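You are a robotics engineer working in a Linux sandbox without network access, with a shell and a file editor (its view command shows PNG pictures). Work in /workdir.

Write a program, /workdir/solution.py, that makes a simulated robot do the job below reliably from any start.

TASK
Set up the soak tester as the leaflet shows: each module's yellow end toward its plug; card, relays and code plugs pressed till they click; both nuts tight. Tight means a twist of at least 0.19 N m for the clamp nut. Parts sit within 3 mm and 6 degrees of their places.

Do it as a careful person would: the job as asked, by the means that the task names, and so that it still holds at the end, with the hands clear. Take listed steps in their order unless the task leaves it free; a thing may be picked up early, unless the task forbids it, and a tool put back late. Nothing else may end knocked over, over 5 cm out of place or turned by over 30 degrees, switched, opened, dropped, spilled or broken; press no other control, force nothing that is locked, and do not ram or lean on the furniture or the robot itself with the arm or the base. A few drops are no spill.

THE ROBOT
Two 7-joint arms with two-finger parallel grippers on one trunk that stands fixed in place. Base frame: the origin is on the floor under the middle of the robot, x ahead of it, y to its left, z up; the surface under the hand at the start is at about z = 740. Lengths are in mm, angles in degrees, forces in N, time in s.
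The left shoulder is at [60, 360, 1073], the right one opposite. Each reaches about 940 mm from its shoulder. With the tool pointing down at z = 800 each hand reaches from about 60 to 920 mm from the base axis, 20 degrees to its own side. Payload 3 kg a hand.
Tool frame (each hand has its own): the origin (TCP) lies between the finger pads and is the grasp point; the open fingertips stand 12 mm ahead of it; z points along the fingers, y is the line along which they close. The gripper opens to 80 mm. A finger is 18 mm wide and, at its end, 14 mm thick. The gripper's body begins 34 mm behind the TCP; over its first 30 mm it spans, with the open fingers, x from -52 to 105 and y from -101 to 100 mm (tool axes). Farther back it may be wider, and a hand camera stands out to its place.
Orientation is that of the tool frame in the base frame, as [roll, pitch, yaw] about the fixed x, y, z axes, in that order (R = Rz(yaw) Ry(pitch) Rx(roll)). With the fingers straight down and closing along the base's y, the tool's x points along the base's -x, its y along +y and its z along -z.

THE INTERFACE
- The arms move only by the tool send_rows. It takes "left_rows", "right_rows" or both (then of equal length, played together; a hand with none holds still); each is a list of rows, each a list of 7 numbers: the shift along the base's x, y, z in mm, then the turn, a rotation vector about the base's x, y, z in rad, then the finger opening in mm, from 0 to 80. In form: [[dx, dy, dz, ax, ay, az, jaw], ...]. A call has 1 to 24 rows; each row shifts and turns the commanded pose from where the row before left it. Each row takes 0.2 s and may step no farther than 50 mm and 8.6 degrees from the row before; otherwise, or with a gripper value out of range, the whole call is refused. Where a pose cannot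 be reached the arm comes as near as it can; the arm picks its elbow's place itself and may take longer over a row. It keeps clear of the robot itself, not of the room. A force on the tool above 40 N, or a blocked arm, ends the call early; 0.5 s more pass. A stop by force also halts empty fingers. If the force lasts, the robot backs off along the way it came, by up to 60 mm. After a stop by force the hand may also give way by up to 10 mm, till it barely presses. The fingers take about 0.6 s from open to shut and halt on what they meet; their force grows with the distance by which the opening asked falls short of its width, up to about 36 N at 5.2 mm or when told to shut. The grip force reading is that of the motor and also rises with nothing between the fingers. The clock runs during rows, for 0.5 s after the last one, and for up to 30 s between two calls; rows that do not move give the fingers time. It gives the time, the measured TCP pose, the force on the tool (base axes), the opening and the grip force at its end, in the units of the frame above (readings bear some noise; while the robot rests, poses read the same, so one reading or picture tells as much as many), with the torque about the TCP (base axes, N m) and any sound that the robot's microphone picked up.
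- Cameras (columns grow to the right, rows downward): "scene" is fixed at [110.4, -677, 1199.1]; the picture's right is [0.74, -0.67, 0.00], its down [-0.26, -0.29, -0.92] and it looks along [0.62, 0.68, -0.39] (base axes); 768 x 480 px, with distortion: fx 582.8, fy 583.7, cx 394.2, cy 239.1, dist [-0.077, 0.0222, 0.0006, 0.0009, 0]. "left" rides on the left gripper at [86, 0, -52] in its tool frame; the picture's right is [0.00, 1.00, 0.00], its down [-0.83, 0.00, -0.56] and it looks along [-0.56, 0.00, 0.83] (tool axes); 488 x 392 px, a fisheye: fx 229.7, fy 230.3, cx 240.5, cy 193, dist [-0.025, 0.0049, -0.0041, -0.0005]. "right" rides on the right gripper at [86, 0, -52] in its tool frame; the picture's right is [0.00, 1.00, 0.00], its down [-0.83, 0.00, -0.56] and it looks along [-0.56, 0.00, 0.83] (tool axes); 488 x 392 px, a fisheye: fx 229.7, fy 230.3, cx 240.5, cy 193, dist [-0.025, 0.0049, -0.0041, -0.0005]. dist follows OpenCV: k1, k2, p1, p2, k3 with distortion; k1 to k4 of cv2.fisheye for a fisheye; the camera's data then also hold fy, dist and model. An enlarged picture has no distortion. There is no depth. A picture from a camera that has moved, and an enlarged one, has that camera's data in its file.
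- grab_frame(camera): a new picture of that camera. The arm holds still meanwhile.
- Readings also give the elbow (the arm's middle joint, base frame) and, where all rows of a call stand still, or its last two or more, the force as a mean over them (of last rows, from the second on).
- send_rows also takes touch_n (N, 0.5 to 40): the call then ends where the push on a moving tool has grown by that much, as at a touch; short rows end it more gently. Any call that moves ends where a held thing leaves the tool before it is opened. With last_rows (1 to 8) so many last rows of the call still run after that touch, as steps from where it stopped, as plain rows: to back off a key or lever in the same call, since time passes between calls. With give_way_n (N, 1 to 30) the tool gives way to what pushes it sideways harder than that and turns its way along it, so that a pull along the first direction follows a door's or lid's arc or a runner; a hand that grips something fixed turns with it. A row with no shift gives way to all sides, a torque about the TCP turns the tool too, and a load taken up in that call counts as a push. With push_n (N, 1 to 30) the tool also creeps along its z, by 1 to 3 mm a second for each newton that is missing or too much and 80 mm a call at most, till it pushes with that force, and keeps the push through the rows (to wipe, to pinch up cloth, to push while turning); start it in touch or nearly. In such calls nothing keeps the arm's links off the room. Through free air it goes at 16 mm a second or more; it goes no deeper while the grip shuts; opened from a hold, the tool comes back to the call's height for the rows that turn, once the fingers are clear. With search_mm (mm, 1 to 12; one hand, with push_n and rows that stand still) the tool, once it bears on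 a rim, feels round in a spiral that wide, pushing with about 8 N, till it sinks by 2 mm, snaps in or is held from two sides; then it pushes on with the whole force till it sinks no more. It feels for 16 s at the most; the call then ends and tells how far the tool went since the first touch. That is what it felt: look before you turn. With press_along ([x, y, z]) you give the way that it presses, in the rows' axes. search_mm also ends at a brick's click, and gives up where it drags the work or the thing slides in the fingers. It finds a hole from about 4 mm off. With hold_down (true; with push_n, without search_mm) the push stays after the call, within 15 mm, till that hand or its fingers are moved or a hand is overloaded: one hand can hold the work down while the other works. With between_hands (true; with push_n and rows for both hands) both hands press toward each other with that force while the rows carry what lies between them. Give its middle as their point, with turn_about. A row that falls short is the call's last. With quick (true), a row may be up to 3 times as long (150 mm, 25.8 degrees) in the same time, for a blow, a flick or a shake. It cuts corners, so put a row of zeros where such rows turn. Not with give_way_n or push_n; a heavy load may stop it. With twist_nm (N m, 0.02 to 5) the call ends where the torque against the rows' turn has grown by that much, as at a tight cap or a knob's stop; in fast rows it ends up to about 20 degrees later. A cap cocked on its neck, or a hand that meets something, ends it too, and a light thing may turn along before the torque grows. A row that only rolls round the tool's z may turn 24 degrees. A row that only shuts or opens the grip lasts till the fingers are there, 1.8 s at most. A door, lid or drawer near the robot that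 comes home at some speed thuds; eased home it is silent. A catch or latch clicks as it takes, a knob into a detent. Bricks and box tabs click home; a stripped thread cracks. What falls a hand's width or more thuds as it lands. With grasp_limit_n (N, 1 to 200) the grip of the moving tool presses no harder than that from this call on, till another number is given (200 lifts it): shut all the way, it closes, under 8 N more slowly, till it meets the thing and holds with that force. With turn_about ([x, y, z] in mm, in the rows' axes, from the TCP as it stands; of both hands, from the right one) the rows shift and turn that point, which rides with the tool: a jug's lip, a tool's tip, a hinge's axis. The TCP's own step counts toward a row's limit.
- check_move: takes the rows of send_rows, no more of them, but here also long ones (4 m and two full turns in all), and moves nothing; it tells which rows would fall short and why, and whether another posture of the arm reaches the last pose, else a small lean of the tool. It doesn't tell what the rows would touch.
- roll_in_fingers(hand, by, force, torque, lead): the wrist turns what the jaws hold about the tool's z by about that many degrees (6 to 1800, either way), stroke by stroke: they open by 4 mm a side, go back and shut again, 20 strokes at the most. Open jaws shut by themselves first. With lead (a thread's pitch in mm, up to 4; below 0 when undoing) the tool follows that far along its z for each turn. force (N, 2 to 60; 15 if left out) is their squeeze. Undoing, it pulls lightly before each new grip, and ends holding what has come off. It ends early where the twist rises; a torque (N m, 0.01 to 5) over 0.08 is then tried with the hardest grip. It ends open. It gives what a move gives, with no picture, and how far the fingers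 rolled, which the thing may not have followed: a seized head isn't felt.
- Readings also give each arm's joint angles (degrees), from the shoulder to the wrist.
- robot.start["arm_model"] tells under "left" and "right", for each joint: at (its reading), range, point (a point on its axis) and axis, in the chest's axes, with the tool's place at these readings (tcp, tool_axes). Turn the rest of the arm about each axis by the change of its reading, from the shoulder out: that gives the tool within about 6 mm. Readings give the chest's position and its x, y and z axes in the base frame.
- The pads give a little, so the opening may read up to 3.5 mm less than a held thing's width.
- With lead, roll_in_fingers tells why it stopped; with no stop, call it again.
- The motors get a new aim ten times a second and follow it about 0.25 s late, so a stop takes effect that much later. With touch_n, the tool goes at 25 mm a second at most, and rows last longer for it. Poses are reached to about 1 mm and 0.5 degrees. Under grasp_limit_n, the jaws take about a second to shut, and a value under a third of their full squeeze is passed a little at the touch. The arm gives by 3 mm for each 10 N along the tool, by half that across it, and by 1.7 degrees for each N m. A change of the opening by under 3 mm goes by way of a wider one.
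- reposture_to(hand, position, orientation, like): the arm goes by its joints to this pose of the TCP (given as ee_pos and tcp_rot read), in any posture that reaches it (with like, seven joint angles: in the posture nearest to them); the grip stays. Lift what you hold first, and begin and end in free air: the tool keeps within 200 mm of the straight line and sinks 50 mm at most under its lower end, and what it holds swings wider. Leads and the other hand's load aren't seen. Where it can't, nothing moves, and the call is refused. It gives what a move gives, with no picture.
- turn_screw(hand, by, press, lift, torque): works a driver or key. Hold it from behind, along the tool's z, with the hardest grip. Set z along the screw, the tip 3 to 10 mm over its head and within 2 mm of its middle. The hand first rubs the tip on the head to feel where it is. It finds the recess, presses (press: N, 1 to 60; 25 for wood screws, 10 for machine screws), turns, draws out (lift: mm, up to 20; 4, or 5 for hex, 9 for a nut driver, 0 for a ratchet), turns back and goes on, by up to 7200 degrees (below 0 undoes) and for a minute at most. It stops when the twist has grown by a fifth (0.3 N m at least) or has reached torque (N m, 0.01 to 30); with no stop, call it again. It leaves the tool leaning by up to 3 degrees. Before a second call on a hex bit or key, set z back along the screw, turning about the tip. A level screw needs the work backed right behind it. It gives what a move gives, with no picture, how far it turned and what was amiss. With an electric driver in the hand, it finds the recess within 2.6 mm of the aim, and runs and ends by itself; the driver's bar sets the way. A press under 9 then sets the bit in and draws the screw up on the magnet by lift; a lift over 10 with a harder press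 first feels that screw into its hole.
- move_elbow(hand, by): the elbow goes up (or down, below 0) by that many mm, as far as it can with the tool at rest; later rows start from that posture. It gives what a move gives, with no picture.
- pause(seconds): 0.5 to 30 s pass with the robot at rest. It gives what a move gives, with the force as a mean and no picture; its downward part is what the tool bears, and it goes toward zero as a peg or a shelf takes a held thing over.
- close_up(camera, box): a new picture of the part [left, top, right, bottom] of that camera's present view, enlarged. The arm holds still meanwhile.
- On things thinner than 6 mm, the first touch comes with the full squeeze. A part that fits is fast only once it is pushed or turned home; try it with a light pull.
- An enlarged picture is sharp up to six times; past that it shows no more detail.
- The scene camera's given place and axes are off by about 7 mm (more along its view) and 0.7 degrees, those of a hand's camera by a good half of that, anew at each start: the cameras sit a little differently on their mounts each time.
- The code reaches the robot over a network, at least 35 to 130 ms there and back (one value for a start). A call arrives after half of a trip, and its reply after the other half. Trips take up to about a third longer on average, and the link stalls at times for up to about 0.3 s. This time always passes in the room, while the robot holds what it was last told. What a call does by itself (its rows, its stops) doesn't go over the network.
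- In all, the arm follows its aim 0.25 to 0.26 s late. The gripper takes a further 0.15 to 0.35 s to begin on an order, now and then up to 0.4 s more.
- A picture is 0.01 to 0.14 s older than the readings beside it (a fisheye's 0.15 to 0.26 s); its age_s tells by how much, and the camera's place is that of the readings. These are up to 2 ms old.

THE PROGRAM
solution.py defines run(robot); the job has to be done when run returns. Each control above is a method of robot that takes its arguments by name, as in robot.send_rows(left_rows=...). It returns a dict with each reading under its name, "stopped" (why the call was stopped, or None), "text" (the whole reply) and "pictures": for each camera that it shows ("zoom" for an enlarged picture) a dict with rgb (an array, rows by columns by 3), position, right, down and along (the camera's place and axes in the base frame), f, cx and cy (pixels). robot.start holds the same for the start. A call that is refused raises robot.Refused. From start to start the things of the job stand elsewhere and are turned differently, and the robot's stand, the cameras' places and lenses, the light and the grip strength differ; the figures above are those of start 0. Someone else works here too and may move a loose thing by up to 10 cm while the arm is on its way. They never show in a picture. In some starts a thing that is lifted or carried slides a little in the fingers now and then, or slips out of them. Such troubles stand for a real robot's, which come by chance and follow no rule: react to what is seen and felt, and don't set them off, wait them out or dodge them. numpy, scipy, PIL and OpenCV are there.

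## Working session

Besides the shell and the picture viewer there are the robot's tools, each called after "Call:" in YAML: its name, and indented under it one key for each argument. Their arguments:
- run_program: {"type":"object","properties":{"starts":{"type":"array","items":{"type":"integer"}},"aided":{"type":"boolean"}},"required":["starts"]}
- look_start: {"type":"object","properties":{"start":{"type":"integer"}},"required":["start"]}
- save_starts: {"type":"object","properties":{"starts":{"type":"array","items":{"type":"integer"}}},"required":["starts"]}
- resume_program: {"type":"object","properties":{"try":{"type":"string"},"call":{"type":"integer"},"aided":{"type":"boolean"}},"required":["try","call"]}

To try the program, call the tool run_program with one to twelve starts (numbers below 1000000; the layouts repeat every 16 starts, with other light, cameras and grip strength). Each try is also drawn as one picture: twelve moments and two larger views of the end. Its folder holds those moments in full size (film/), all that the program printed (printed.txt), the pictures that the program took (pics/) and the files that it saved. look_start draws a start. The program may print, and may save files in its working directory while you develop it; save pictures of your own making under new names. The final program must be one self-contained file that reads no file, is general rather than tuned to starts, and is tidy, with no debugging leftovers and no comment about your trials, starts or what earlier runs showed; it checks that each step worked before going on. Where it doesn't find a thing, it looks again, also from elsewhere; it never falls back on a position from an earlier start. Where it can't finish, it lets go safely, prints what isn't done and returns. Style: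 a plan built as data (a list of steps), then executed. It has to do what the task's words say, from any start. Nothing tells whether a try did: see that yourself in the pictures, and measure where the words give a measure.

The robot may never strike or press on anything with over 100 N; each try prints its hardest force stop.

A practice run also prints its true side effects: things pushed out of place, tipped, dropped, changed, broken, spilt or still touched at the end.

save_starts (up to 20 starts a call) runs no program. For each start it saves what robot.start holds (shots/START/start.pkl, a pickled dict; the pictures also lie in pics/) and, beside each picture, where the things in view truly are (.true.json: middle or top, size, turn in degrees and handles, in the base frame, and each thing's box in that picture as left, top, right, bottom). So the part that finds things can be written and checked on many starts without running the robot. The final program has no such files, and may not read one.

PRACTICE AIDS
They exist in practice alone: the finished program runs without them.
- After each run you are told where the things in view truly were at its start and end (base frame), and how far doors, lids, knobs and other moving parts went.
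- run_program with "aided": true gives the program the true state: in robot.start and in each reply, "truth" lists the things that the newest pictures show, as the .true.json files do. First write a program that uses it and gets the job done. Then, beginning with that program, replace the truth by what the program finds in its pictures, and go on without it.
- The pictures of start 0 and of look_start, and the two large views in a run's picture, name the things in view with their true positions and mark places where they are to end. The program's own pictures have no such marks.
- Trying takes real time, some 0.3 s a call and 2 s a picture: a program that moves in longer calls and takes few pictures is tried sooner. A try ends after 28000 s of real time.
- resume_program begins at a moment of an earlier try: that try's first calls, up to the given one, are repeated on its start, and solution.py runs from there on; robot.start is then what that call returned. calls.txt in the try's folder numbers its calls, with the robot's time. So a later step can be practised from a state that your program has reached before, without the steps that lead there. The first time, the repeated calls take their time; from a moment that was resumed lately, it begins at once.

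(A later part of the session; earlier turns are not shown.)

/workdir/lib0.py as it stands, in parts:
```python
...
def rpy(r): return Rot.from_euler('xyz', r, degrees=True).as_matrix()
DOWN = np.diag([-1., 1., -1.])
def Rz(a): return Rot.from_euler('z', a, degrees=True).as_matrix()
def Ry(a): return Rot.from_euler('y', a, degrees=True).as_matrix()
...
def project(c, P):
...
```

```bash
cd /workdir; cat runs/006_start0/printed.txt | cut -c1-200; ls runs/006_start0
```

```text
SHORT time: 4.6
left_ee_pos: [549.0, 400.3, 1099.4]
left_tcp_rot: [180.0, 0.0, -180.0]
left_wrist_force: [0.3, -1.2, -0.4]
left_wrist_torque: [0.03, 0.01, -0.01]
left_width: 79.8
left_grasp_force: 0.1
left_joint angles: [3.9, -11.0, -8.2, 126.7, -1.7, 64.3, -3.4]
left_elbow: [80.4, 373.9, 1400.0]
right_ee_pos: [754.4, -94.0, 924.6]
right_tcp_rot: [-179.9, -16.8, 179.8]
right_wrist_force: [1.6, -0.2, 0.1]
right_wrist_torque: [0.01, -0.01, 0.02]
right_width: 80.0
right_grasp_force: 0.0
right_joint angles: [17.4, 67.7, 6.4, 30.2, -0.1, 98.0, 20.8]
right_elbow: [365.5, -253.4, 1118.0]
right hand out of reach, approached as far as the arm can: row 9 (row 9: the arm is stretched; short by 24.0 mm and 1.0 degrees)
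right joints allow a turn about the tool's z of: [100.0, -230.0]
chest position: [-0.2, 0.0, 1073.0]
chest axes: [[1.0, 0.0001, 0.0001], [-0.0001, 1.0, 0.0], [-0.0001, 0.0, 1.0]]
right [-32.04 -46.    24.94] [-0.1  -3.2  -0.17] [17.4, 67.7, 6.4, 30.2, -0.1, 98.0, 20.8] [100.0, -230.0]
right [ 1.92 -0.4   0.76] [-0.2 -0.1  0.2] [21.4, 47.0, 4.7, 74.2, -4.2, 58.9, 26.6] [100.0, -250.0]
right [-1.21  0.2   0.  ] [ 0.39 -0.    0.  ] [26.9, 36.5, -0.5, 99.6, -11.9, 30.9, 36.2] [120.0, -270.0]
right [ 0.4  -0.3  -0.54] [-0.14 -0.14  0.  ] [13.0, 47.4, 12.9, 74.9, -11.3, 58.9, -17.3] [150.0, -210.0]
right [-0.7  -0.08  0.76] [-0.   0.1  0. ] [8.3, 54.0, 19.6, 64.3, -17.5, 64.5, -62.0] [200.0, -160.0]
SHORT time: 16.9
left_ee_pos: [548.8, 400.8, 1099.3]
left_tcp_rot: [180.0, 0.0, -180.0]
left_wrist_force: [0.0, -0.4, 0.3]
left_wrist_torque: [0.01, -0.01, -0.01]
left_width: 79.8
left_grasp_force: 0.0
left_joint angles: [3.9, -11.1, -8.2, 126.7, -1.7, 64.2, -3.4]
left_elbow: [80.4, 373.9, 1400.0]
right_ee_pos: [779.7, -52.8, 898.0]
right_tcp_rot: [179.9, -15.2, -90.0]
right_wrist_force: [-0.1, -0.7, 0.3]
right_wrist_torque: [0.03, 0.01, 0.0]
right_width: 80.0
right_grasp_force: 0.1
right_joint angles: [23.6, 72.8, 11.2, 26.6, -24.1, 88.6, -60.2]
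right_elbow: [351.7, -217.5, 1088.4]
right hand out of reach, approached as far as the arm can: row 3 (row 3: the arm is stretched; short by 12.0 mm and 5.0 degrees)
right joints allow a turn about the tool's z of: [180.0, -150.0]
chest position: [-0.1, 0.2, 1073.0]
chest axes: [[1.0, 0.0001, 0.0], [-0.0001, 1.0, -0.0001], [0.0, 0.0001, 1.0]]
right [ -0.3  -11.24  -1.66] [ 4.8   0.1  -0.03] [23.6, 72.8, 11.2, 26.6, -24.1, 88.6, -60.2] [180.0, -150.0]
SHORT time: 18.4
left_ee_pos: [548.8, 400.1, 1099.4]
left_tcp_rot: [180.0, 0.0, -180.0]
left_wrist_force: [-0.2, 0.1, -0.5]
left_wrist_torque: [-0.02, 0.0, 0.01]
left_width: 79.8
left_grasp_force: 0.0
left_joint angles: [3.9, -11.1, -8.2, 126.7, -1.7, 64.3, -3.4]
left_elbow: [80.4, 373.9, 1400.0]
right_ee_pos: [774.7, -51.2, 897.5]
right_tcp_rot: [-178.6, -14.9, -100.2]
right_wrist_force: [-0.3, -0.5, 0.1]
right_wrist_torque: [-0.02, 0.0, 0.01]
right_width: 80.0
right_grasp_force: 0.1
right_joint angles: [24.2, 72.6, 9.0, 26.7, -21.2, 89.3, -50.6]
right_elbow: [352.9, -215.5, 1090.5]
right hand out of reach, approached as far as the arm can: row 2 (row 2: the arm is stretched; short by 2.0 mm and 3.0 degrees)
right joints allow a turn about the tool's z of: [170.0, -160.0]
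chest position: [-0.2, 0.0, 1073.0]
chest axes: [[1.0, 0.0, 0.0], [0.0, 1.0, 0.0], [0.0, 0.0, 1.0]]
right [ 25.4  -33.9    4.36] [ -7.1   16.95 124.14] [24.2, 72.6, 9.0, 26.7, -21.2, 89.3, -50.6] [170.0, -160.0]
SHORT time: 22.6
left_ee_pos: [548.9, 400.1, 1099.4]
left_tcp_rot: [180.0, 0.0, -180.0]
left_wrist_force: [-0.7, -0.4, -0.4]
left_mean force: [0.03, 0.05, 0.05]
left_wrist_torque: [0.01, 0.02, 0.01]
left_width: 79.8
left_grasp_force: 0.1
left_joint angles: [3.9, -11.1, -8.2, 126.7, -1.7, 64.3, -3.4]
left_elbow: [80.4, 373.9, 1400.0]
right_ee_pos: [771.2, -49.3, 896.8]
right_tcp_rot: [-177.3, -14.1, -110.5]
right_wrist_force: [-0.6, 0.1, -0.3]
right_mean force: [-0.02, -0.14, -0.12]
right_wrist_torque: [0.02, 0.02, 0.02]
right_width: 80.0
right_grasp_force: 0.0
right_joint angles: [29.3, 71.7, -9.2, 28.4, -2.9, 88.5, -43.8]
right_elbow: [350.0, -212.5, 1095.0]
right joints allow a turn about the tool's z of: [0.0, 0.0]
chest position: [-0.1, 0.0, 1073.0]
chest axes: [[1.0, 0.0, 0.0], [0.0, 1.0, 0.0], [0.0, 0.0, 1.0]]
right [ -8.8  -44.72   3.66] [ -0.19  20.29 158.7 ] [29.3, 71.7, -9.2, 28.4, -2.9, 88.5, -43.8] [0.0, 0.0]
SHORT time: 23.8
left_ee_pos: [548.9, 400.1, 1099.4]
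left_tcp_rot: [180.0, 0.0, -180.0]
left_wrist_force: [-1.1, -0.1, 1.1]
left_wrist_torque: [0.03, -0.01, -0.02]
left_width: 79.8
left_grasp_force: 0.1
left_joint angles: [3.9, -11.1, -8.2, 126.7, -1.7, 64.3, -3.4]
left_elbow: [80.4, 373.9, 1400.0]
right_ee_pos: [771.1, -49.3, 896.7]
right_tcp_rot: [-177.3, -14.1, -110.5]
right_wrist_force: [0.1, -1.0, -0.2]
right_wrist_torque: [-0.01, 0.01, -0.04]
right_width: 80.0
right_grasp_force: 0.0
right_joint angles: [29.3, 71.8, -9.2, 28.2, -2.9, 88.6, -43.8]
right_elbow: [348.8, -210.2, 1092.2]
right hand out of reach, approached as far as the arm can: row 1 (row 1: the arm is stretched; short by 4.0 mm and 7.0 degrees)
right joints allow a turn about the tool's z of: [160.0, -170.0]
chest position: [-0.1, 0.0, 1073.0]
chest axes: [[1.0, 0.0, 0.0], [0.0, 1.0, 0.0], [0.0, 0.0, 1.0]]
right [ 9.87 47.81  6.78] [-22.23 -10.28  69.79] [29.3, 71.8, -9.2, 28.2, -2.9, 88.6, -43.8] [160.0, -170.0]
SHORT time: 25.0
left_ee_pos: [548.9, 400.1, 1099.4]
left_tcp_rot: [180.0, 0.0, -180.0]
left_wrist_force: [-0.2, -1.0, 0.1]
left_wrist_torque: [0.04, 0.0, 0.02]
left_width: 79.8
left_grasp_force: 0.0
left_joint angles: [3.9, -11.1, -8.2, 126.7, -1.7, 64.3, -3.4]
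left_elbow: [80.4, 373.9, 1400.0]
right_ee_pos: [769.1, -48.0, 896.0]
right_tcp_rot: [-176.3, -14.2, -113.9]
right_wrist_force: [0.4, -0.7, 0.3]
right_wrist_torque: [-0.01, 0.0, 0.0]
right_width: 80.0
right_grasp_force: 0.0
right_joint angles: [29.1, 75.9, -10.3, 20.8, -2.0, 92.0, -40.6]
right_elbow: [350.5, -215.4, 1071.8]
right hand out of reach, approached as far as the arm can: row 1 (row 1: the arm is stretched; short by 4.0 mm and 3.0 degrees)
right joints allow a turn about the tool's z of: [160.0, -170.0]
chest position: [-0.2, 0.0, 1073.0]
chest axes: [[1.0, 0.0, 0.0], [0.0, 1.0, 0.0], [0.0, 0.0, 1.0]]
right [  7.87 -49.11   6.08] [12.04 13.24 65.63] [29.1, 75.9, -10.3, 20.8, -2.0, 92.0, -40.6] [160.0, -170.0]
[0, 0, 0] [699.7, -47.8, 900.0] [179.8, -0.1, 179.9] 30.6
[0, 0, 0] [699.7, -47.8, 900.0] [179.8, -0.1, 179.9] 31.4
[0.3, 0, 0] [700.2, -47.1, 901.0] [179.8, -0.1, 179.9] 32.2
[0.3, 0, 0] [700.1, -47.5, 900.7] [179.8, -0.1, 179.9] 33.0
[0, 0.3, 0] [700.1, -47.5, 900.7] [179.8, -0.1, 179.9] 33.8
[0, 0.3, 0] [700.1, -47.5, 900.7] [179.8, -0.1, 179.9] 34.6
[0, 0, 0.3] [700.1, -47.5, 900.7] [179.8, -0.1, 179.9] 35.4
[0, 0, -0.3] [700.1, -47.5, 900.7] [179.8, -0.1, 179.9] 36.2
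[-0.6, -0.6, 0] [700.1, -47.5, 900.7] [179.8, -0.1, 179.9] 37.0
[0, 0, 0] [700.1, -47.5, 900.7] [179.8, -0.1, 179.9] 37.7
SHORT time: 44.3
left_ee_pos: [736.5, 43.6, 939.6]
left_tcp_rot: [179.9, -15.9, -179.8]
left_wrist_force: [-0.3, 0.6, -1.0]
left_wrist_torque: [0.0, 0.01, -0.02]
left_width: 79.8
left_grasp_force: 0.0
left_joint angles: [22.3, 71.2, 4.1, 21.7, 2.5, 101.7, 24.5]
left_elbow: [358.5, 231.7, 1098.2]
left hand out of reach, approached as far as the arm can: row 12 (row 12: the arm is stretched; short by 33.0 mm and 1.0 degrees)
right_ee_pos: [549.7, -400.4, 1099.8]
right_tcp_rot: [-180.0, 0.0, 179.9]
right_wrist_force: [-0.6, -0.2, -0.4]
right_wrist_torque: [-0.02, 0.03, 0.02]
right_width: 80.0
right_grasp_force: 0.0
right_joint angles: [-41.3, -13.3, 34.3, 126.5, 8.3, 64.8, -11.2]
right_elbow: [88.0, -321.2, 1395.4]
left joints allow a turn about the tool's z of: [240.0, -90.0]
chest position: [0.1, 0.1, 1073.0]
chest axes: [[1.0, 0.0, -0.0002], [0.0, 1.0, -0.0001], [0.0002, 0.0001, 1.0]]
left [-49.94  91.6   39.94] [ 0.1  -4.1   0.17] [22.3, 71.2, 4.1, 21.7, 2.5, 101.7, 24.5] [240.0, -90.0]
left [ 0.22 -0.5  -0.54] [ 0.2  0.1 -0.2] [29.7, 60.0, 2.9, 51.0, -2.9, 69.3, 31.9] [250.0, -90.0]
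left [0.39 0.5  0.2 ] [-0.1  -0.1   0.07] [35.6, 44.8, -2.7, 84.5, -10.4, 38.6, 41.5] [270.0, -100.0]
SHORT time: 51.5
left_ee_pos: [743.5, -75.2, 891.1]
left_tcp_rot: [-179.3, 1.2, -139.3]
left_wrist_force: [-0.6, 1.0, 0.8]
left_wrist_torque: [-0.06, 0.01, -0.01]
left_width: 79.8
left_grasp_force: 0.0
left_joint angles: [33.5, 75.5, -3.3, 23.2, 2.3, 80.4, 73.0]
left_elbow: [336.2, 183.6, 1074.8]
left hand out of reach, approached as far as the arm can: row 7 (row 7: the arm is stretched; short by 7.0 mm and 5.0 degrees)
right_ee_pos: [549.7, -400.4, 1099.7]
right_tcp_rot: [-180.0, 0.0, 179.9]
right_wrist_force: [-0.6, -0.4, 0.8]
right_wrist_torque: [-0.01, 0.0, -0.01]
right_width: 80.0
right_grasp_force: 0.2
right_joint angles: [-41.2, -13.3, 34.3, 126.5, 8.2, 64.8, -11.1]
right_elbow: [88.0, -321.2, 1395.4]
left joints allow a turn about the tool's z of: [280.0, -50.0]
chest position: [-0.0, 0.1, 1073.0]
chest axes: [[1.0, 0.0001, -0.0001], [-0.0001, 1.0, -0.0001], [0.0001, 0.0001, 1.0]]
left [-5.8   3.5  -2.04] [ 0.3  -1.36 -4.31] [33.5, 75.5, -3.3, 23.2, 2.3, 80.4, 73.0] [280.0, -50.0]
SHORT time: 52.8
left_ee_pos: [743.7, -75.4, 891.9]
left_tcp_rot: [-179.3, 1.2, -138.2]
left_wrist_force: [0.7, -0.3, 0.0]
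left_wrist_torque: [0.01, -0.01, -0.05]
left_width: 79.8
left_grasp_force: 0.0
left_joint angles: [33.5, 75.3, -3.4, 23.4, 2.4, 80.3, 74.1]
left_elbow: [336.9, 186.4, 1073.5]
left hand out of reach, approached as far as the arm can: row 1 (row 1: the arm is stretched; short by 5.0 mm and 5.0 degrees)
right_ee_pos: [549.6, -400.6, 1099.7]
right_tcp_rot: [-180.0, 0.0, 179.9]
right_wrist_force: [0.7, 0.1, 0.2]
right_wrist_torque: [-0.02, -0.02, -0.01]
right_width: 80.0
right_grasp_force: 0.0
right_joint angles: [-41.2, -13.3, 34.3, 126.5, 8.2, 64.8, -11.1]
right_elbow: [88.0, -321.2, 1395.4]
left joints allow a turn about the tool's z of: [290.0, -40.0]
chest position: [-0.1, 0.0, 1073.0]
chest axes: [[1.0, 0.0, 0.0], [0.0, 1.0, 0.0], [0.0, 0.0, 1.0]]
left [-36.3   16.02  -1.24] [  0.83  -1.16 -48.2 ] [33.5, 75.3, -3.4, 23.4, 2.4, 80.3, 74.1] [290.0, -40.0]
left [ 0.3  -0.74  0.44] [-0.    0.19  0.03] [26.1, 62.7, -0.7, 48.0, 21.2, 62.1, 107.0] [330.0, -10.0]
left [-1.5   0.9   0.96] [-0.14 -0.28 -0.2 ] [22.8, 57.3, 10.5, 56.4, -9.6, 66.7, -12.8] [210.0, -140.0]
left [-1.    1.58 -0.64] [0.1 0.1 0.1] [21.8, 70.7, 15.2, 32.4, -14.6, 78.0, -59.8] [140.0, -180.0]
SHORT time: 66.0
left_ee_pos: [777.5, -6.4, 893.1]
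left_tcp_rot: [179.7, -1.1, 93.4]
left_wrist_force: [0.3, -0.8, -0.2]
left_wrist_torque: [-0.03, -0.02, 0.03]
left_width: 79.8
left_grasp_force: 0.1
left_joint angles: [23.8, 74.4, 13.8, 25.2, -14.6, 81.4, -56.7]
left_elbow: [346.3, 215.5, 1080.9]
left hand out of reach, approached as far as the arm can: row 1 (row 1: the arm is stretched; short by 5.0 mm and 3.0 degrees)
right_ee_pos: [549.6, -400.6, 1099.8]
right_tcp_rot: [-180.0, 0.0, -180.0]
right_wrist_force: [-0.9, 0.2, 0.1]
right_wrist_torque: [-0.01, 0.02, -0.03]
right_width: 80.0
right_grasp_force: 0.0
right_joint angles: [-41.2, -13.3, 34.2, 126.5, 8.2, 64.8, -11.1]
right_elbow: [88.0, -321.2, 1395.4]
left joints allow a turn about the tool's z of: [150.0, -180.0]
chest position: [-0.1, 0.0, 1073.0]
chest axes: [[1.0, 0.0, 0.0], [0.0, 1.0, 0.0], [0.0, 0.0, 1.0]]
left [16.27 90.71  3.18] [-22.48   7.82 -87.07] [23.8, 74.4, 13.8, 25.2, -14.6, 81.4, -56.7] [150.0, -180.0]
SHORT time: 67.5
left_ee_pos: [774.2, -5.1, 892.6]
left_tcp_rot: [-178.6, -0.2, 99.9]
left_wrist_force: [-0.5, 0.0, 0.0]
left_wrist_torque: [0.0, 0.04, 0.02]
left_width: 79.8
left_grasp_force: 0.1
left_joint angles: [23.2, 74.2, 14.1, 25.4, -13.0, 82.3, -50.9]
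left_elbow: [352.4, 214.4, 1083.2]
left hand out of reach, approached as far as the arm can: row 2 (row 2: the arm is stretched; short by 1.0 mm and 7.0 degrees)
right_ee_pos: [549.7, -400.5, 1099.7]
right_tcp_rot: [-180.0, 0.0, 179.9]
right_wrist_force: [-0.3, 0.6, 0.5]
right_wrist_torque: [-0.01, 0.01, 0.0]
right_width: 80.0
right_grasp_force: 0.0
right_joint angles: [-41.2, -13.3, 34.2, 126.5, 8.2, 64.8, -11.1]
right_elbow: [88.0, -321.2, 1395.4]
left joints allow a turn about the tool's z of: [160.0, -170.0]
chest position: [-0.1, 0.0, 1073.0]
chest axes: [[1.0, 0.0, 0.0], [0.0, 1.0, 0.0], [0.0, 0.0, 1.0]]
left [12.97 -6.21  2.68] [  8.63 -20.91 -77.32] [23.2, 74.2, 14.1, 25.4, -13.0, 82.3, -50.9] [160.0, -170.0]
[0, 0, 0] [700.3, -47.9, 900.5] [-179.9, -0.1, 180.0] 72.3
[0, 0, 0] [700.3, -47.9, 900.5] [-179.9, -0.1, 180.0] 73.1
[0.3, 0, 0] [700.3, -47.9, 900.5] [-179.9, -0.1, 180.0] 73.9
[0.3, 0, 0] [700.3, -47.9, 900.5] [-179.9, -0.1, 180.0] 74.7
[0, 0.3, 0] [701.0, -47.2, 899.8] [-179.9, -0.1, 180.0] 75.5
[0, 0.3, 0] [701.0, -47.3, 899.9] [-179.9, -0.1, 180.0] 76.3
[0, 0, 0.3] [701.0, -47.3, 899.9] [-179.9, -0.1, 180.0] 77.1
[0, 0, -0.3] [701.0, -47.3, 899.9] [-179.9, -0.1, 180.0] 77.9
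[-0.6, -0.6, 0] [700.5, -48.1, 899.6] [-179.9, -0.1, 180.0] 78.7
[0, 0, 0] [700.5, -48.0, 899.6] [-179.9, -0.1, 180.0] 79.5
cal0.pkl
calls.txt
film
film.png
pics
printed.txt
solution.py
```

```bash
cd /workdir; cat > t.py <<'E'
from lib0 import *
np.set_printoptions(precision=2, suppress=True, linewidth=160)
LOG=pickle.load(open('runs/006_start0/cal0.pkl','rb'))
for n,last,r,zs in LOG:
    c=r['pictures'][n]
    R=rpy(last[n+'_tcp_rot']); p=np.array(last[n+'_ee_pos'])
    C=np.stack([c['right'],c['down'],c['along']],1)
    z=zs[1]['pictures']['zoom']
    print(n, R.T@(c['position']-p), np.degrees(Rot.from_matrix(R.T@C).as_rotvec()), z['position']-c['position'], np.abs(z['along']-c['along']).max(), z['f'],z['cx'],z['cy'],z['rgb'].shape)
print(r.keys(), zs[0].keys())
E
python3 t.py
```

```text
right [ 86.55  -0.53 -52.11] [-26.89 -26.84  87.12] [0.1 0.  0. ] 0.00039999999999999996 757.1 -58.0 194.0 (488, 488, 3)
right [ 86.91  -0.08 -51.95] [-26.86 -26.83  87.15] [0. 0. 0.] 9.999999999998899e-05 840.8 55.5 252.6 (488, 488, 3)
right [ 86.87  -0.41 -51.75] [-26.74 -26.84  87.13] [0. 0. 0.] 0.00010000000000000026 842.5 59.7 239.4 (488, 488, 3)
right [ 86.9    0.03 -51.6 ] [-26.81 -26.89  87.11] [0.  0.1 0. ] 9.999999999998899e-05 845.8 114.7 137.9 (488, 488, 3)
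right [ 86.8    0.49 -51.8 ] [-26.76 -26.87  87.17] [0. 0. 0.] 0.0001 854.5 250.3 102.7 (488, 488, 3)
right [ 87.09   0.49 -51.67] [-26.73 -26.76  87.13] [-0.3  0.4  0.1] 0.0006999999999999784 845.0 250.5 74.7 (488, 488, 3)
right [ 86.8   -0.04 -51.94] [-26.8  -26.79  87.08] [0.  0.  0.1] 0.0002999999999999947 847.6 220.1 82.0 (488, 488, 3)
right [ 87.09  -0.06 -51.69] [-26.79 -26.81  87.09] [-0.2  0.  -0.3] 0.0007000000000000062 847.6 186.0 93.2 (488, 488, 3)
right [ 87.1    0.04 -51.59] [-26.78 -26.77  87.1 ] [0. 0. 0.] 0.0 846.7 190.3 89.4 (488, 488, 3)
right [ 86.76   0.32 -51.51] [-26.77 -26.74  87.11] [-0.1  0.2  0.1] 0.0005000000000000004 845.0 177.6 89.2 (488, 488, 3)
left [ 86.04  -0.07 -51.29] [-26.85 -26.86  87.08] [0. 0. 0.] 0.00030000000000002247 841.6 401.5 158.8 (488, 488, 3)
left [ 86.39  -0.12 -51.45] [-26.85 -26.88  87.13] [0.  0.  0.1] 0.00010000000000010001 840.8 55.9 243.8 (488, 488, 3)
left [ 86.42  -0.22 -51.28] [-26.86 -26.81  87.1 ] [0. 0. 0.] 9.999999999998899e-05 842.5 60.0 243.8 (488, 488, 3)
left [ 86.4   -0.33 -51.52] [-26.77 -26.89  87.15] [0.  0.1 0.3] 0.00029999999999996696 846.7 110.8 146.2 (488, 488, 3)
left [ 86.3   -0.06 -51.32] [-26.78 -26.87  87.07] [0. 0. 0.] 0.0001000000000000445 848.4 119.0 146.2 (488, 488, 3)
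left [ 86.49  -0.01 -51.1 ] [-26.81 -26.82  87.14] [0. 0. 0.] 9.999999999999983e-05 842.5 245.8 66.9 (488, 488, 3)
left [ 86.07   0.14 -51.15] [-26.77 -26.82  87.12] [0. 0. 0.] 0.0 837.4 98.4 362.4 (488, 488, 3)
left [ 86.19   0.06 -51.65] [-26.84 -26.83  87.1 ] [0. 0. 0.] 9.999999999999999e-05 846.7 241.6 409.1 (488, 488, 3)
left [ 86.07   0.01 -51.36] [-26.84 -26.8   87.09] [0.1 0.  0. ] 0.0002999999999999947 844.2 237.5 417.2 (488, 488, 3)
left [ 86.1    0.24 -51.42] [-26.8  -26.86  87.16] [ 0.  -0.1 -0.1] 0.000300000000000078 842.5 198.7 414.2 (488, 488, 3)
dict_keys(['stopped', 'text', 'taken', 'pictures']) dict_keys(['stopped', 'text', '1.42 times; it has an f, cx and cy of its own', 'pictures'])
```

```bash
cd /workdir; cat > t.py <<'E'
from lib0 import *
np.set_printoptions(precision=2, suppress=True, linewidth=160)
LOG=pickle.load(open('runs/006_start0/cal0.pkl','rb'))
def ortho(c,x0,x1,y0,y1,z,res):
    xs=np.arange(x1,x0,-res); ys=np.arange(y1,y0,-res)
    X,Y=np.meshgrid(xs,ys,indexing='ij')
    uv=project(c,np.stack([X.ravel(),Y.ravel(),np.full(X.size,z)],1)).astype(np.float32)
    return cv2.remap(c['rgb'],uv[:,0].reshape(X.shape),uv[:,1].reshape(X.shape),cv2.INTER_LINEAR)
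ims=[ortho(LOG[i][3][0]['pictures']['zoom'],680,880,-210,110,754,0.4) for i in (1,4)]
cv2.imwrite('pics/a.png',np.vstack(ims)[...,::-1])
E
python3 t.py
```

```text
(no output)
```

View /workdir/pics/a.png

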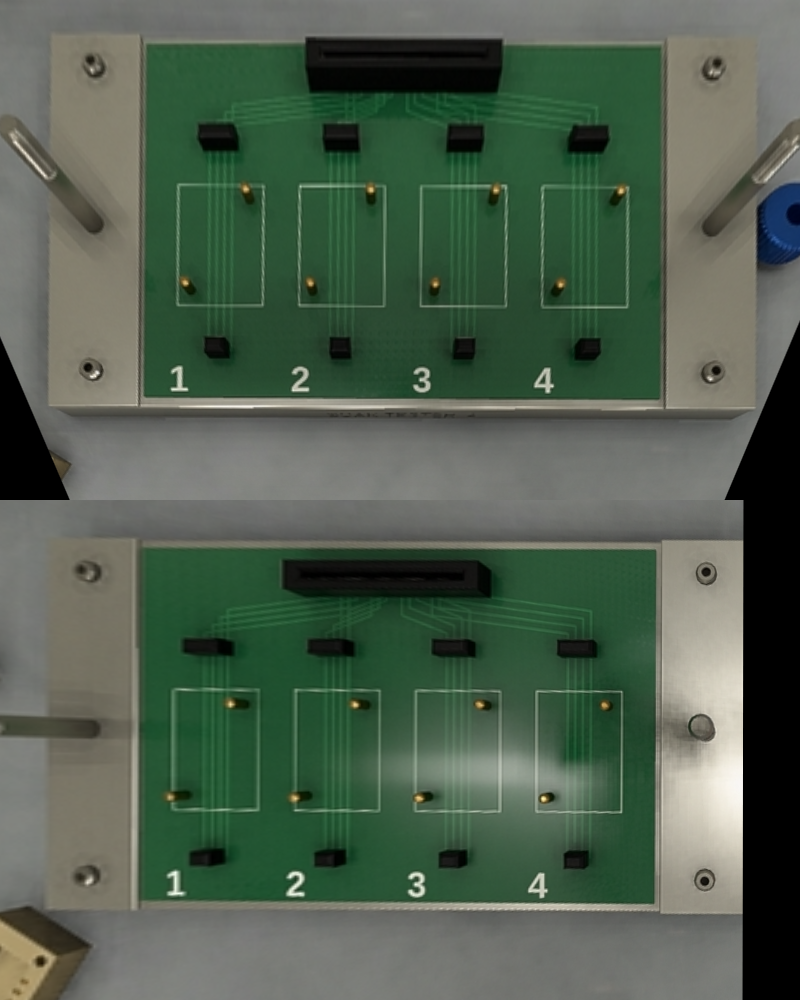

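```bash
cd /workdir; cat > vis0.py <<'E'
from lib0 import *
from scipy.optimize import least_squares
from scipy.ndimage import gaussian_filter1d
np.set_printoptions(precision=2, suppress=True, linewidth=160)
def pose(v):
    T=np.eye(4); T[:3,:3]=Rot.from_rotvec(np.radians(v[3:6])).as_matrix(); T[:3,3]=v[:3]; return T
def app(T,P): return np.asarray(P)@T[:3,:3].T+T[:3,3]
def camT(c):
    T=np.eye(4); A=np.stack([c['right'],c['down'],c['along']],1); u,_,v=np.linalg.svd(A); T[:3,:3]=u@v; T[:3,3]=c['position']; return T
def withT(c,T):
    d=dict(c); d['position']=T[:3,3]; d['right'],d['down'],d['along']=T[:3,:3].T; return d
def outline(pitch=48,w=34,h=48,n=8):
    P=[];Tn=[]
    for k in range(4):
        y=(1.5-k)*pitch
        for t in np.linspace(-.4,.4,n):
            for s in (-1,1):
                P.append([t*h,y+s*w/2,0]);Tn.append([1,0,0])
                P.append([s*h/2,y+t*w,0]);Tn.append([0,1,0])
    return np.array(P,float),np.array(Tn,float)
def ridges(c,P,Tn,L):
    uv=project(c,P); t=project(c,P+Tn)-uv; sc=np.linalg.norm(t,axis=1); t/=sc[:,None]; n=np.stack([-t[:,1],t[:,0]],1)
    s=np.arange(-L-4,L+4.01,.25); a=np.linspace(-1.5,1.5,7)
    Q=uv[:,None,None]+n[:,None,None]*s[None,:,None,None]+(t*sc[:,None])[:,None,None]*a[None,None,:,None]
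    img=c['rgb'][...,0].astype(np.float32)
    pr=cv2.remap(img,Q[...,0].reshape(len(P),-1).astype(np.float32),Q[...,1].reshape(len(P),-1).astype(np.float32),cv2.INTER_CUBIC).reshape(len(P),len(s),-1).mean(2)
    g=(gaussian_filter1d(pr,4,axis=1)-gaussian_filter1d(pr,10,axis=1))[:,16:-16]; s=s[16:-16]
    i=np.clip(g.argmax(1),1,len(s)-2); k=np.arange(len(P))
    d=(g[k,i-1]-g[k,i+1])/(2*(g[k,i-1]-2*g[k,i]+g[k,i+1])-1e-9)
    ok=(g[k,i]>3)&(np.abs(d)<=.5)&(uv.min(1)>L+5)&(uv.max(1)<488-L-5)
    return uv+n*(s[i]+d*.25)[:,None],n,ok
E
cat > t.py <<'E'
from vis0 import *
LOG=pickle.load(open('runs/006_start0/cal0.pkl','rb'))
res={}
for arm in ('right','left'):
    views=[z['pictures']['zoom'] for n,last,r,zs in LOG if n==arm for z in zs[1:]]
    x=np.array([0,0,0,0,0,0, 781.,-50,754,0,0,-.3, 48,34,48, 0,0,0])
    def cam(c,x):
        d=withT(c,camT(c)@pose(x[:6])); d['f']=c['f']*(1+x[15]/100); return d
    for L in (25,25,12,6,4,4):
        P,Tn=outline(*x[12:15]); B=pose(x[6:12])
        obs=[ridges(cam(c,x),app(B,P),Tn@B[:3,:3].T,L) for c in views]
        def f(x,split=False):
            P,_=outline(*x[12:15]); P=app(pose(x[6:12]),P)
            r=[(((project(cam(c,x),P)-q)*n).sum(1))[ok] for c,(q,n,ok) in zip(views,obs)]
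            if split: return r
            return np.concatenate(r+[x[15:]*(100 if 1 else .01), (x[12:15]-[48,34,48])*(10 if L>6 else 0)])
        x=least_squares(f,x,loss='soft_l1',f_scale=1 if L>6 else .5).x
    print(arm,x); print(np.array([np.median(np.abs(r)) for r in f(x,True)]))
    # per view board pose
    for i in range(0,len(views),2):
        def g(b):
            P,_=outline(*x[12:15]); P=app(pose(x[6:12])@pose(b),P)
            return np.concatenate([(((project(cam(c,x),P)-q)*n).sum(1))[ok] for c,(q,n,ok) in zip(views[i:i+2],obs[i:i+2])])
        s=least_squares(g,np.zeros(6),loss='soft_l1',f_scale=.3); print('   ',s.x,np.median(np.abs(s.fun)).round(2))
    res[arm]=x
pickle.dump(res,open('cal0res.pkl','wb'))
E
python3 t.py
```

```text
right [ -0.98  -2.86   3.    -0.24   0.26  -0.43 779.59 -50.81 753.87  -0.03  -0.07   0.25  47.73  33.47  47.32   0.     0.     0.  ]
[0.14 0.08 0.18 0.24 0.25 0.33 0.17 0.19 0.35 0.16 1.08 0.65 0.45 0.36 1.25 0.81 0.16 0.46 0.98 1.46]
    [-0.01 -0.02  0.05  0.05 -0.09 -0.06] 0.04
    [ 0.03  0.08 -0.04 -0.04  0.02 -0.06] 0.03
    [-0.05 -0.1  -0.01 -0.02  0.01 -0.01] 0.07
    [ 0.12  0.13 -0.13 -0.03 -0.04 -0.03] 0.02
    [ 0.09  0.03 -0.09 -0.05 -0.01 -0.04] 0.04
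    [-0.25 -0.06  0.    0.36 -0.03  0.04] 0.29
    [0.18 0.06 0.05 0.07 0.12 0.04] 0.09
    [-0.1  -0.2  -0.34 -0.12  0.28  0.09] 0.14
    [ 0.01 -0.14  0.04  0.03  0.01  0.  ] 0.03
    [-0.07  0.38  0.1  -0.08  0.12  0.03] 0.05
left [  0.5    2.58   5.42  -0.04  -0.14  -0.07 780.21 -50.59 753.48  -0.05  -0.05  -0.05  48.11  33.73  47.72  -0.     0.     0.  ]
[0.09 0.08 0.21 0.27 0.2  0.25 0.42 0.71 0.08 0.46 0.35 0.16 0.16 0.23 0.33 0.23 0.31 0.17 0.33 0.49]
    [ 0.1  -0.08 -0.25 -0.03  0.01 -0.01] 0.05
    [-0.04  0.01  0.19 -0.03  0.03  0.01] 0.06
    [-0.12  0.04 -0.03 -0.   -0.03 -0.03] 0.04
    [ 0.14 -0.18 -0.07  0.13  0.01 -0.02] 0.18
    [ 0.1   0.11 -0.09 -0.05 -0.18 -0.02] 0.06
    [-0.1   0.   -0.22  0.09 -0.02  0.04] 0.06
    [ 0.07  0.03  0.03 -0.08  0.05 -0.04] 0.03
    [-0.04 -0.06  0.11  0.06  0.13 -0.  ] 0.04
    [ 0.08  0.1   0.07 -0.01  0.18 -0.01] 0.03
    [-0.08  0.   -0.16  0.06  0.15 -0.01] 0.04
```

```bash
cd /workdir; cat > t.py <<'E'
from vis0 import *
LOG=pickle.load(open('runs/006_start0/cal0.pkl','rb'))
res=pickle.load(open('cal0res.pkl','rb'))
for arm in ('right','left'):
  for mode in ('fixf','freef','freeall','freec'):
    LL=[l for l in LOG if l[0]==arm]
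    LL=[LL[i] for i in ((0,1,2,3,4,8) if arm=='right' else (0,1,2,5,6,7,8))]
    views=[z['pictures']['zoom'] for n,last,r,zs in LL for z in zs[1:]]
    x=res[arm].copy()
    def cam(c,x):
        d=withT(c,camT(c)@pose(x[:6])); d['f']=c['f']*(1+x[15]/100); d['cx']=c['cx']+x[16]*c['f']/230;d['cy']=c['cy']+x[17]*c['f']/230; return d
    for L in (4,4):
        P,Tn=outline(*x[12:15]); B=pose(x[6:12])
        obs=[ridges(cam(c,x),app(B,P),Tn@B[:3,:3].T,L) for c in views]
        def f(x,split=False):
            P,_=outline(*x[12:15]); P=app(pose(x[6:12]),P)
            r=[(((project(cam(c,x),P)-q)*n).sum(1))[ok] for c,(q,n,ok) in zip(views,obs)]
            if split: return r
            return np.concatenate(r+[x[16:]*(1000 if mode!='freec' else 0), x[15:16]*(1000 if mode=='fixf' else 0), (x[12:13]-[48])*(0 if mode=='freeall' else 1000)])
        x=least_squares(f,x,loss='soft_l1',f_scale=.5).x
    print(arm,mode,x); print('   ',np.array([np.median(np.abs(r)) for r in f(x,True)]))
E
python3 t.py
```

```text
right fixf [ -0.13  -2.17   1.51  -0.11   0.05  -0.47 779.67 -50.77 754.11  -0.23  -0.03   0.14  48.    33.65  47.59   0.     0.    -0.  ]
    [0.06 0.14 0.13 0.14 0.29 0.51 0.07 0.23 0.11 0.06 0.16 0.22]
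right freef [ -0.2   -2.24   1.15  -0.13   0.07  -0.47 779.68 -50.77 754.1   -0.23  -0.04   0.15  48.    33.65  47.59   0.17   0.     0.  ]
    [0.07 0.14 0.13 0.15 0.3  0.5  0.07 0.24 0.11 0.03 0.15 0.21]
right freeall [ -0.91  -2.64   2.09  -0.23   0.25  -0.52 779.65 -50.76 754.13  -0.11  -0.09   0.28  47.74  33.47  47.33   0.3   -0.     0.  ]
    [0.11 0.07 0.19 0.21 0.29 0.38 0.12 0.19 0.08 0.03 0.13 0.14]
right freec [ -0.16  -2.29   0.3   -0.26   0.14  -0.47 779.68 -50.77 754.06  -0.21  -0.03   0.15  48.    33.65  47.6    0.54   0.37   0.48]
    [0.05 0.11 0.11 0.15 0.25 0.47 0.08 0.24 0.12 0.07 0.15 0.2 ]
left fixf [  0.74   2.38   6.02  -0.07  -0.21  -0.08 780.18 -50.61 753.39  -0.11  -0.06  -0.07  48.    33.66  47.62  -0.    -0.    -0.  ]
    [0.12 0.06 0.1  0.35 0.1  0.22 0.22 0.09 0.1  0.14 0.38 0.34 0.31 0.09]
left freef [  0.64   2.46   6.46  -0.05  -0.19  -0.09 780.18 -50.61 753.4   -0.1   -0.06  -0.05  48.    33.66  47.62  -0.21   0.    -0.  ]
    [0.12 0.06 0.12 0.35 0.1  0.22 0.21 0.09 0.1  0.13 0.38 0.32 0.31 0.08]
left freeall [  0.26   2.65   6.14  -0.    -0.09  -0.11 780.19 -50.63 753.35  -0.04  -0.02   0.01  48.12  33.74  47.73  -0.29  -0.    -0.  ]
    [0.07 0.09 0.17 0.32 0.1  0.19 0.2  0.08 0.12 0.15 0.38 0.26 0.27 0.11]
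left freec [  0.55   2.42   8.05   0.24  -0.14  -0.07 780.18 -50.62 753.46  -0.09  -0.07  -0.06  48.    33.66  47.61  -0.9    0.09  -1.25]
    [0.13 0.07 0.11 0.29 0.09 0.34 0.21 0.07 0.09 0.14 0.39 0.33 0.28 0.07]
```

```bash
cd /workdir; cat >> vis0.py <<'E'
def ortho(c,x0,x1,y0,y1,z,res):
    xs=np.arange(x1,x0,-res); ys=np.arange(y1,y0,-res)
    X,Y=np.meshgrid(xs,ys,indexing='ij')
    uv=project(c,np.stack([X.ravel(),Y.ravel(),np.full(X.size,z)],1)).astype(np.float32)
    return cv2.remap(c['rgb'],uv[:,0].reshape(X.shape),uv[:,1].reshape(X.shape),cv2.INTER_LINEAR)
def need(P,side,yaw=0,lim=708):
    S=np.array([60,360*side,1073.])
    for lean in range(0,61):
        z=Rz(yaw)@Ry(-lean)@DOWN[:,2]; w=np.array(P)-207*z-S; a=w@z; r=np.linalg.norm(w-a*z)
        if np.hypot(a,r-88)<lim: return lean
    return 99
E
cat > t.py <<'E'
from vis0 import *
ims=[]
for s in range(16):
    d=pickle.load(open(f'shots/{s}/start.pkl','rb'))['pictures']
    a=ortho(d['left'],520,1100,-520,480,753,2); b=ortho(d['right'],520,1100,-520,480,753,2)
    im=a.copy(); im[:,240:]=b[:,240:]
    best=None
    for o in (a,b):
        f=o.astype(float); m=((f[...,1]>1.25*f[...,0])&(f[...,1]>1.15*f[...,2])).astype(np.uint8)
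        m=cv2.morphologyEx(m,cv2.MORPH_CLOSE,np.ones((5,5),np.uint8))
        for c in cv2.findContours(m,cv2.RETR_EXTERNAL,cv2.CHAIN_APPROX_SIMPLE)[0]:
            (u,v),(w,h),an=cv2.minAreaRect(c)
            if w<h: w,h,an=h,w,an-90
            e=abs(w*2-204)+abs(h*2-140)
            if best is None or e<best[0]: best=(e,1100-2*v,480-2*u,-an)
    e,x,y,yaw=best
    T={}
    for c in ['scene','right','left']:
        for t in json.load(open(f'shots/{s}/pics/000_{c}.true.json'))['things']: T[t['name']]=t
    W=lambda X,Y,z: np.array([x,y,z])+Rz(yaw)@[X-9,Y,0]
    print(s,np.round([x,y,yaw]),'sock L',[need(W(0,Y,772),1,yaw) for Y in (72,24,-24,-72)],'R',[need(W(0,Y,772),-1,yaw) for Y in (72,24,-24,-72)],'relay',[need(W(41,Y,775),-1,yaw) for Y in (72,24,-24,-72)],
      'slot',need(W(68,0,800),-1,yaw),'card',need(np.add(T['logger card']['centre'],[0,0,20]),-1,T['logger card']['yaw']+90),'nut',[need(W(7,Y,800),-1,yaw) for Y in (124,-124)],need(W(7,124,800),1,yaw),
      'bar',[need(np.add(T['clamp bar']['centre'],Rz(T['clamp bar']['yaw']+90)@[0,o,18]),1,T['clamp bar']['yaw']+90) for o in (0,40)], need(W(7,0,790),1,yaw))
    ims.append(im)
cv2.imwrite('pics/a.png',np.vstack([np.hstack(ims[i:i+4]) for i in range(0,16,4)])[...,::-1])
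E
python3 t.py
```

```text
0 [786. -53.  -0.] sock L [2, 10, 20, 38] R [8, 0, 0, 0] relay [23, 13, 7, 2] slot 18 card 19 nut [19, 0] 0 bar [99, 35] 16
1 [791. -56.  -0.] sock L [4, 12, 23, 45] R [9, 2, 0, 0] relay [24, 15, 8, 3] slot 19 card 29 nut [21, 0] 0 bar [13, 13] 18
2 [793. -51.  -0.] sock L [4, 12, 23, 43] R [11, 3, 0, 0] relay [27, 16, 9, 4] slot 21 card 3 nut [23, 0] 0 bar [27, 21] 18
3 [787. -48.  -0.] sock L [1, 9, 20, 36] R [9, 1, 0, 0] relay [24, 15, 8, 2] slot 19 card 0 nut [21, 0] 0 bar [14, 13] 15
4 [795. -50.  -1.] sock L [5, 12, 23, 43] R [12, 4, 0, 0] relay [28, 17, 10, 4] slot 22 card 32 nut [25, 0] 0 bar [9, 8] 19
5 [787. -58.  -0.] sock L [3, 11, 22, 42] R [7, 0, 0, 0] relay [22, 13, 6, 1] slot 17 card 14 nut [19, 0] 0 bar [16, 14] 17
6 [781. -61.  -0.] sock L [2, 10, 21, 39] R [5, 0, 0, 0] relay [19, 10, 4, 0] slot 15 card 14 nut [16, 0] 0 bar [5, 3] 16
7 [793. -49.   0.] sock L [3, 11, 22, 42] R [11, 3, 0, 0] relay [27, 17, 9, 4] slot 21 card 0 nut [23, 0] 0 bar [18, 14] 18
8 [795. -48.   1.] sock L [4, 12, 23, 45] R [11, 4, 0, 0] relay [28, 17, 10, 5] slot 22 card 16 nut [24, 0] 0 bar [14, 9] 18
9 [787. -52.  -0.] sock L [2, 10, 21, 39] R [8, 1, 0, 0] relay [23, 14, 7, 2] slot 18 card 2 nut [20, 0] 0 bar [19, 22] 16
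10 [789. -55.  -0.] sock L [3, 11, 22, 42] R [9, 1, 0, 0] relay [24, 14, 7, 2] slot 19 card 8 nut [20, 0] 0 bar [99, 99] 17
11 [783. -47.  -0.] sock L [0, 8, 18, 33] R [8, 0, 0, 0] relay [23, 13, 6, 1] slot 18 card 30 nut [20, 0] 0 bar [12, 10] 14
12 [791. -58.  -0.] sock L [4, 12, 24, 46] R [9, 1, 0, 0] relay [24, 14, 8, 3] slot 19 card 1 nut [20, 0] 0 bar [27, 20] 19
13 [794. -50.  -0.] sock L [4, 12, 23, 43] R [11, 3, 0, 0] relay [27, 17, 10, 4] slot 22 card 0 nut [23, 0] 0 bar [30, 26] 18
14 [795. -49.  -0.] sock L [4, 12, 23, 44] R [12, 4, 0, 0] relay [28, 17, 10, 5] slot 22 card 5 nut [24, 0] 0 bar [17, 12] 18
15 [790. -57.   0.] sock L [4, 12, 23, 45] R [8, 1, 0, 0] relay [24, 14, 7, 2] slot 19 card 40 nut [20, 0] 0 bar [17, 20] 18
```

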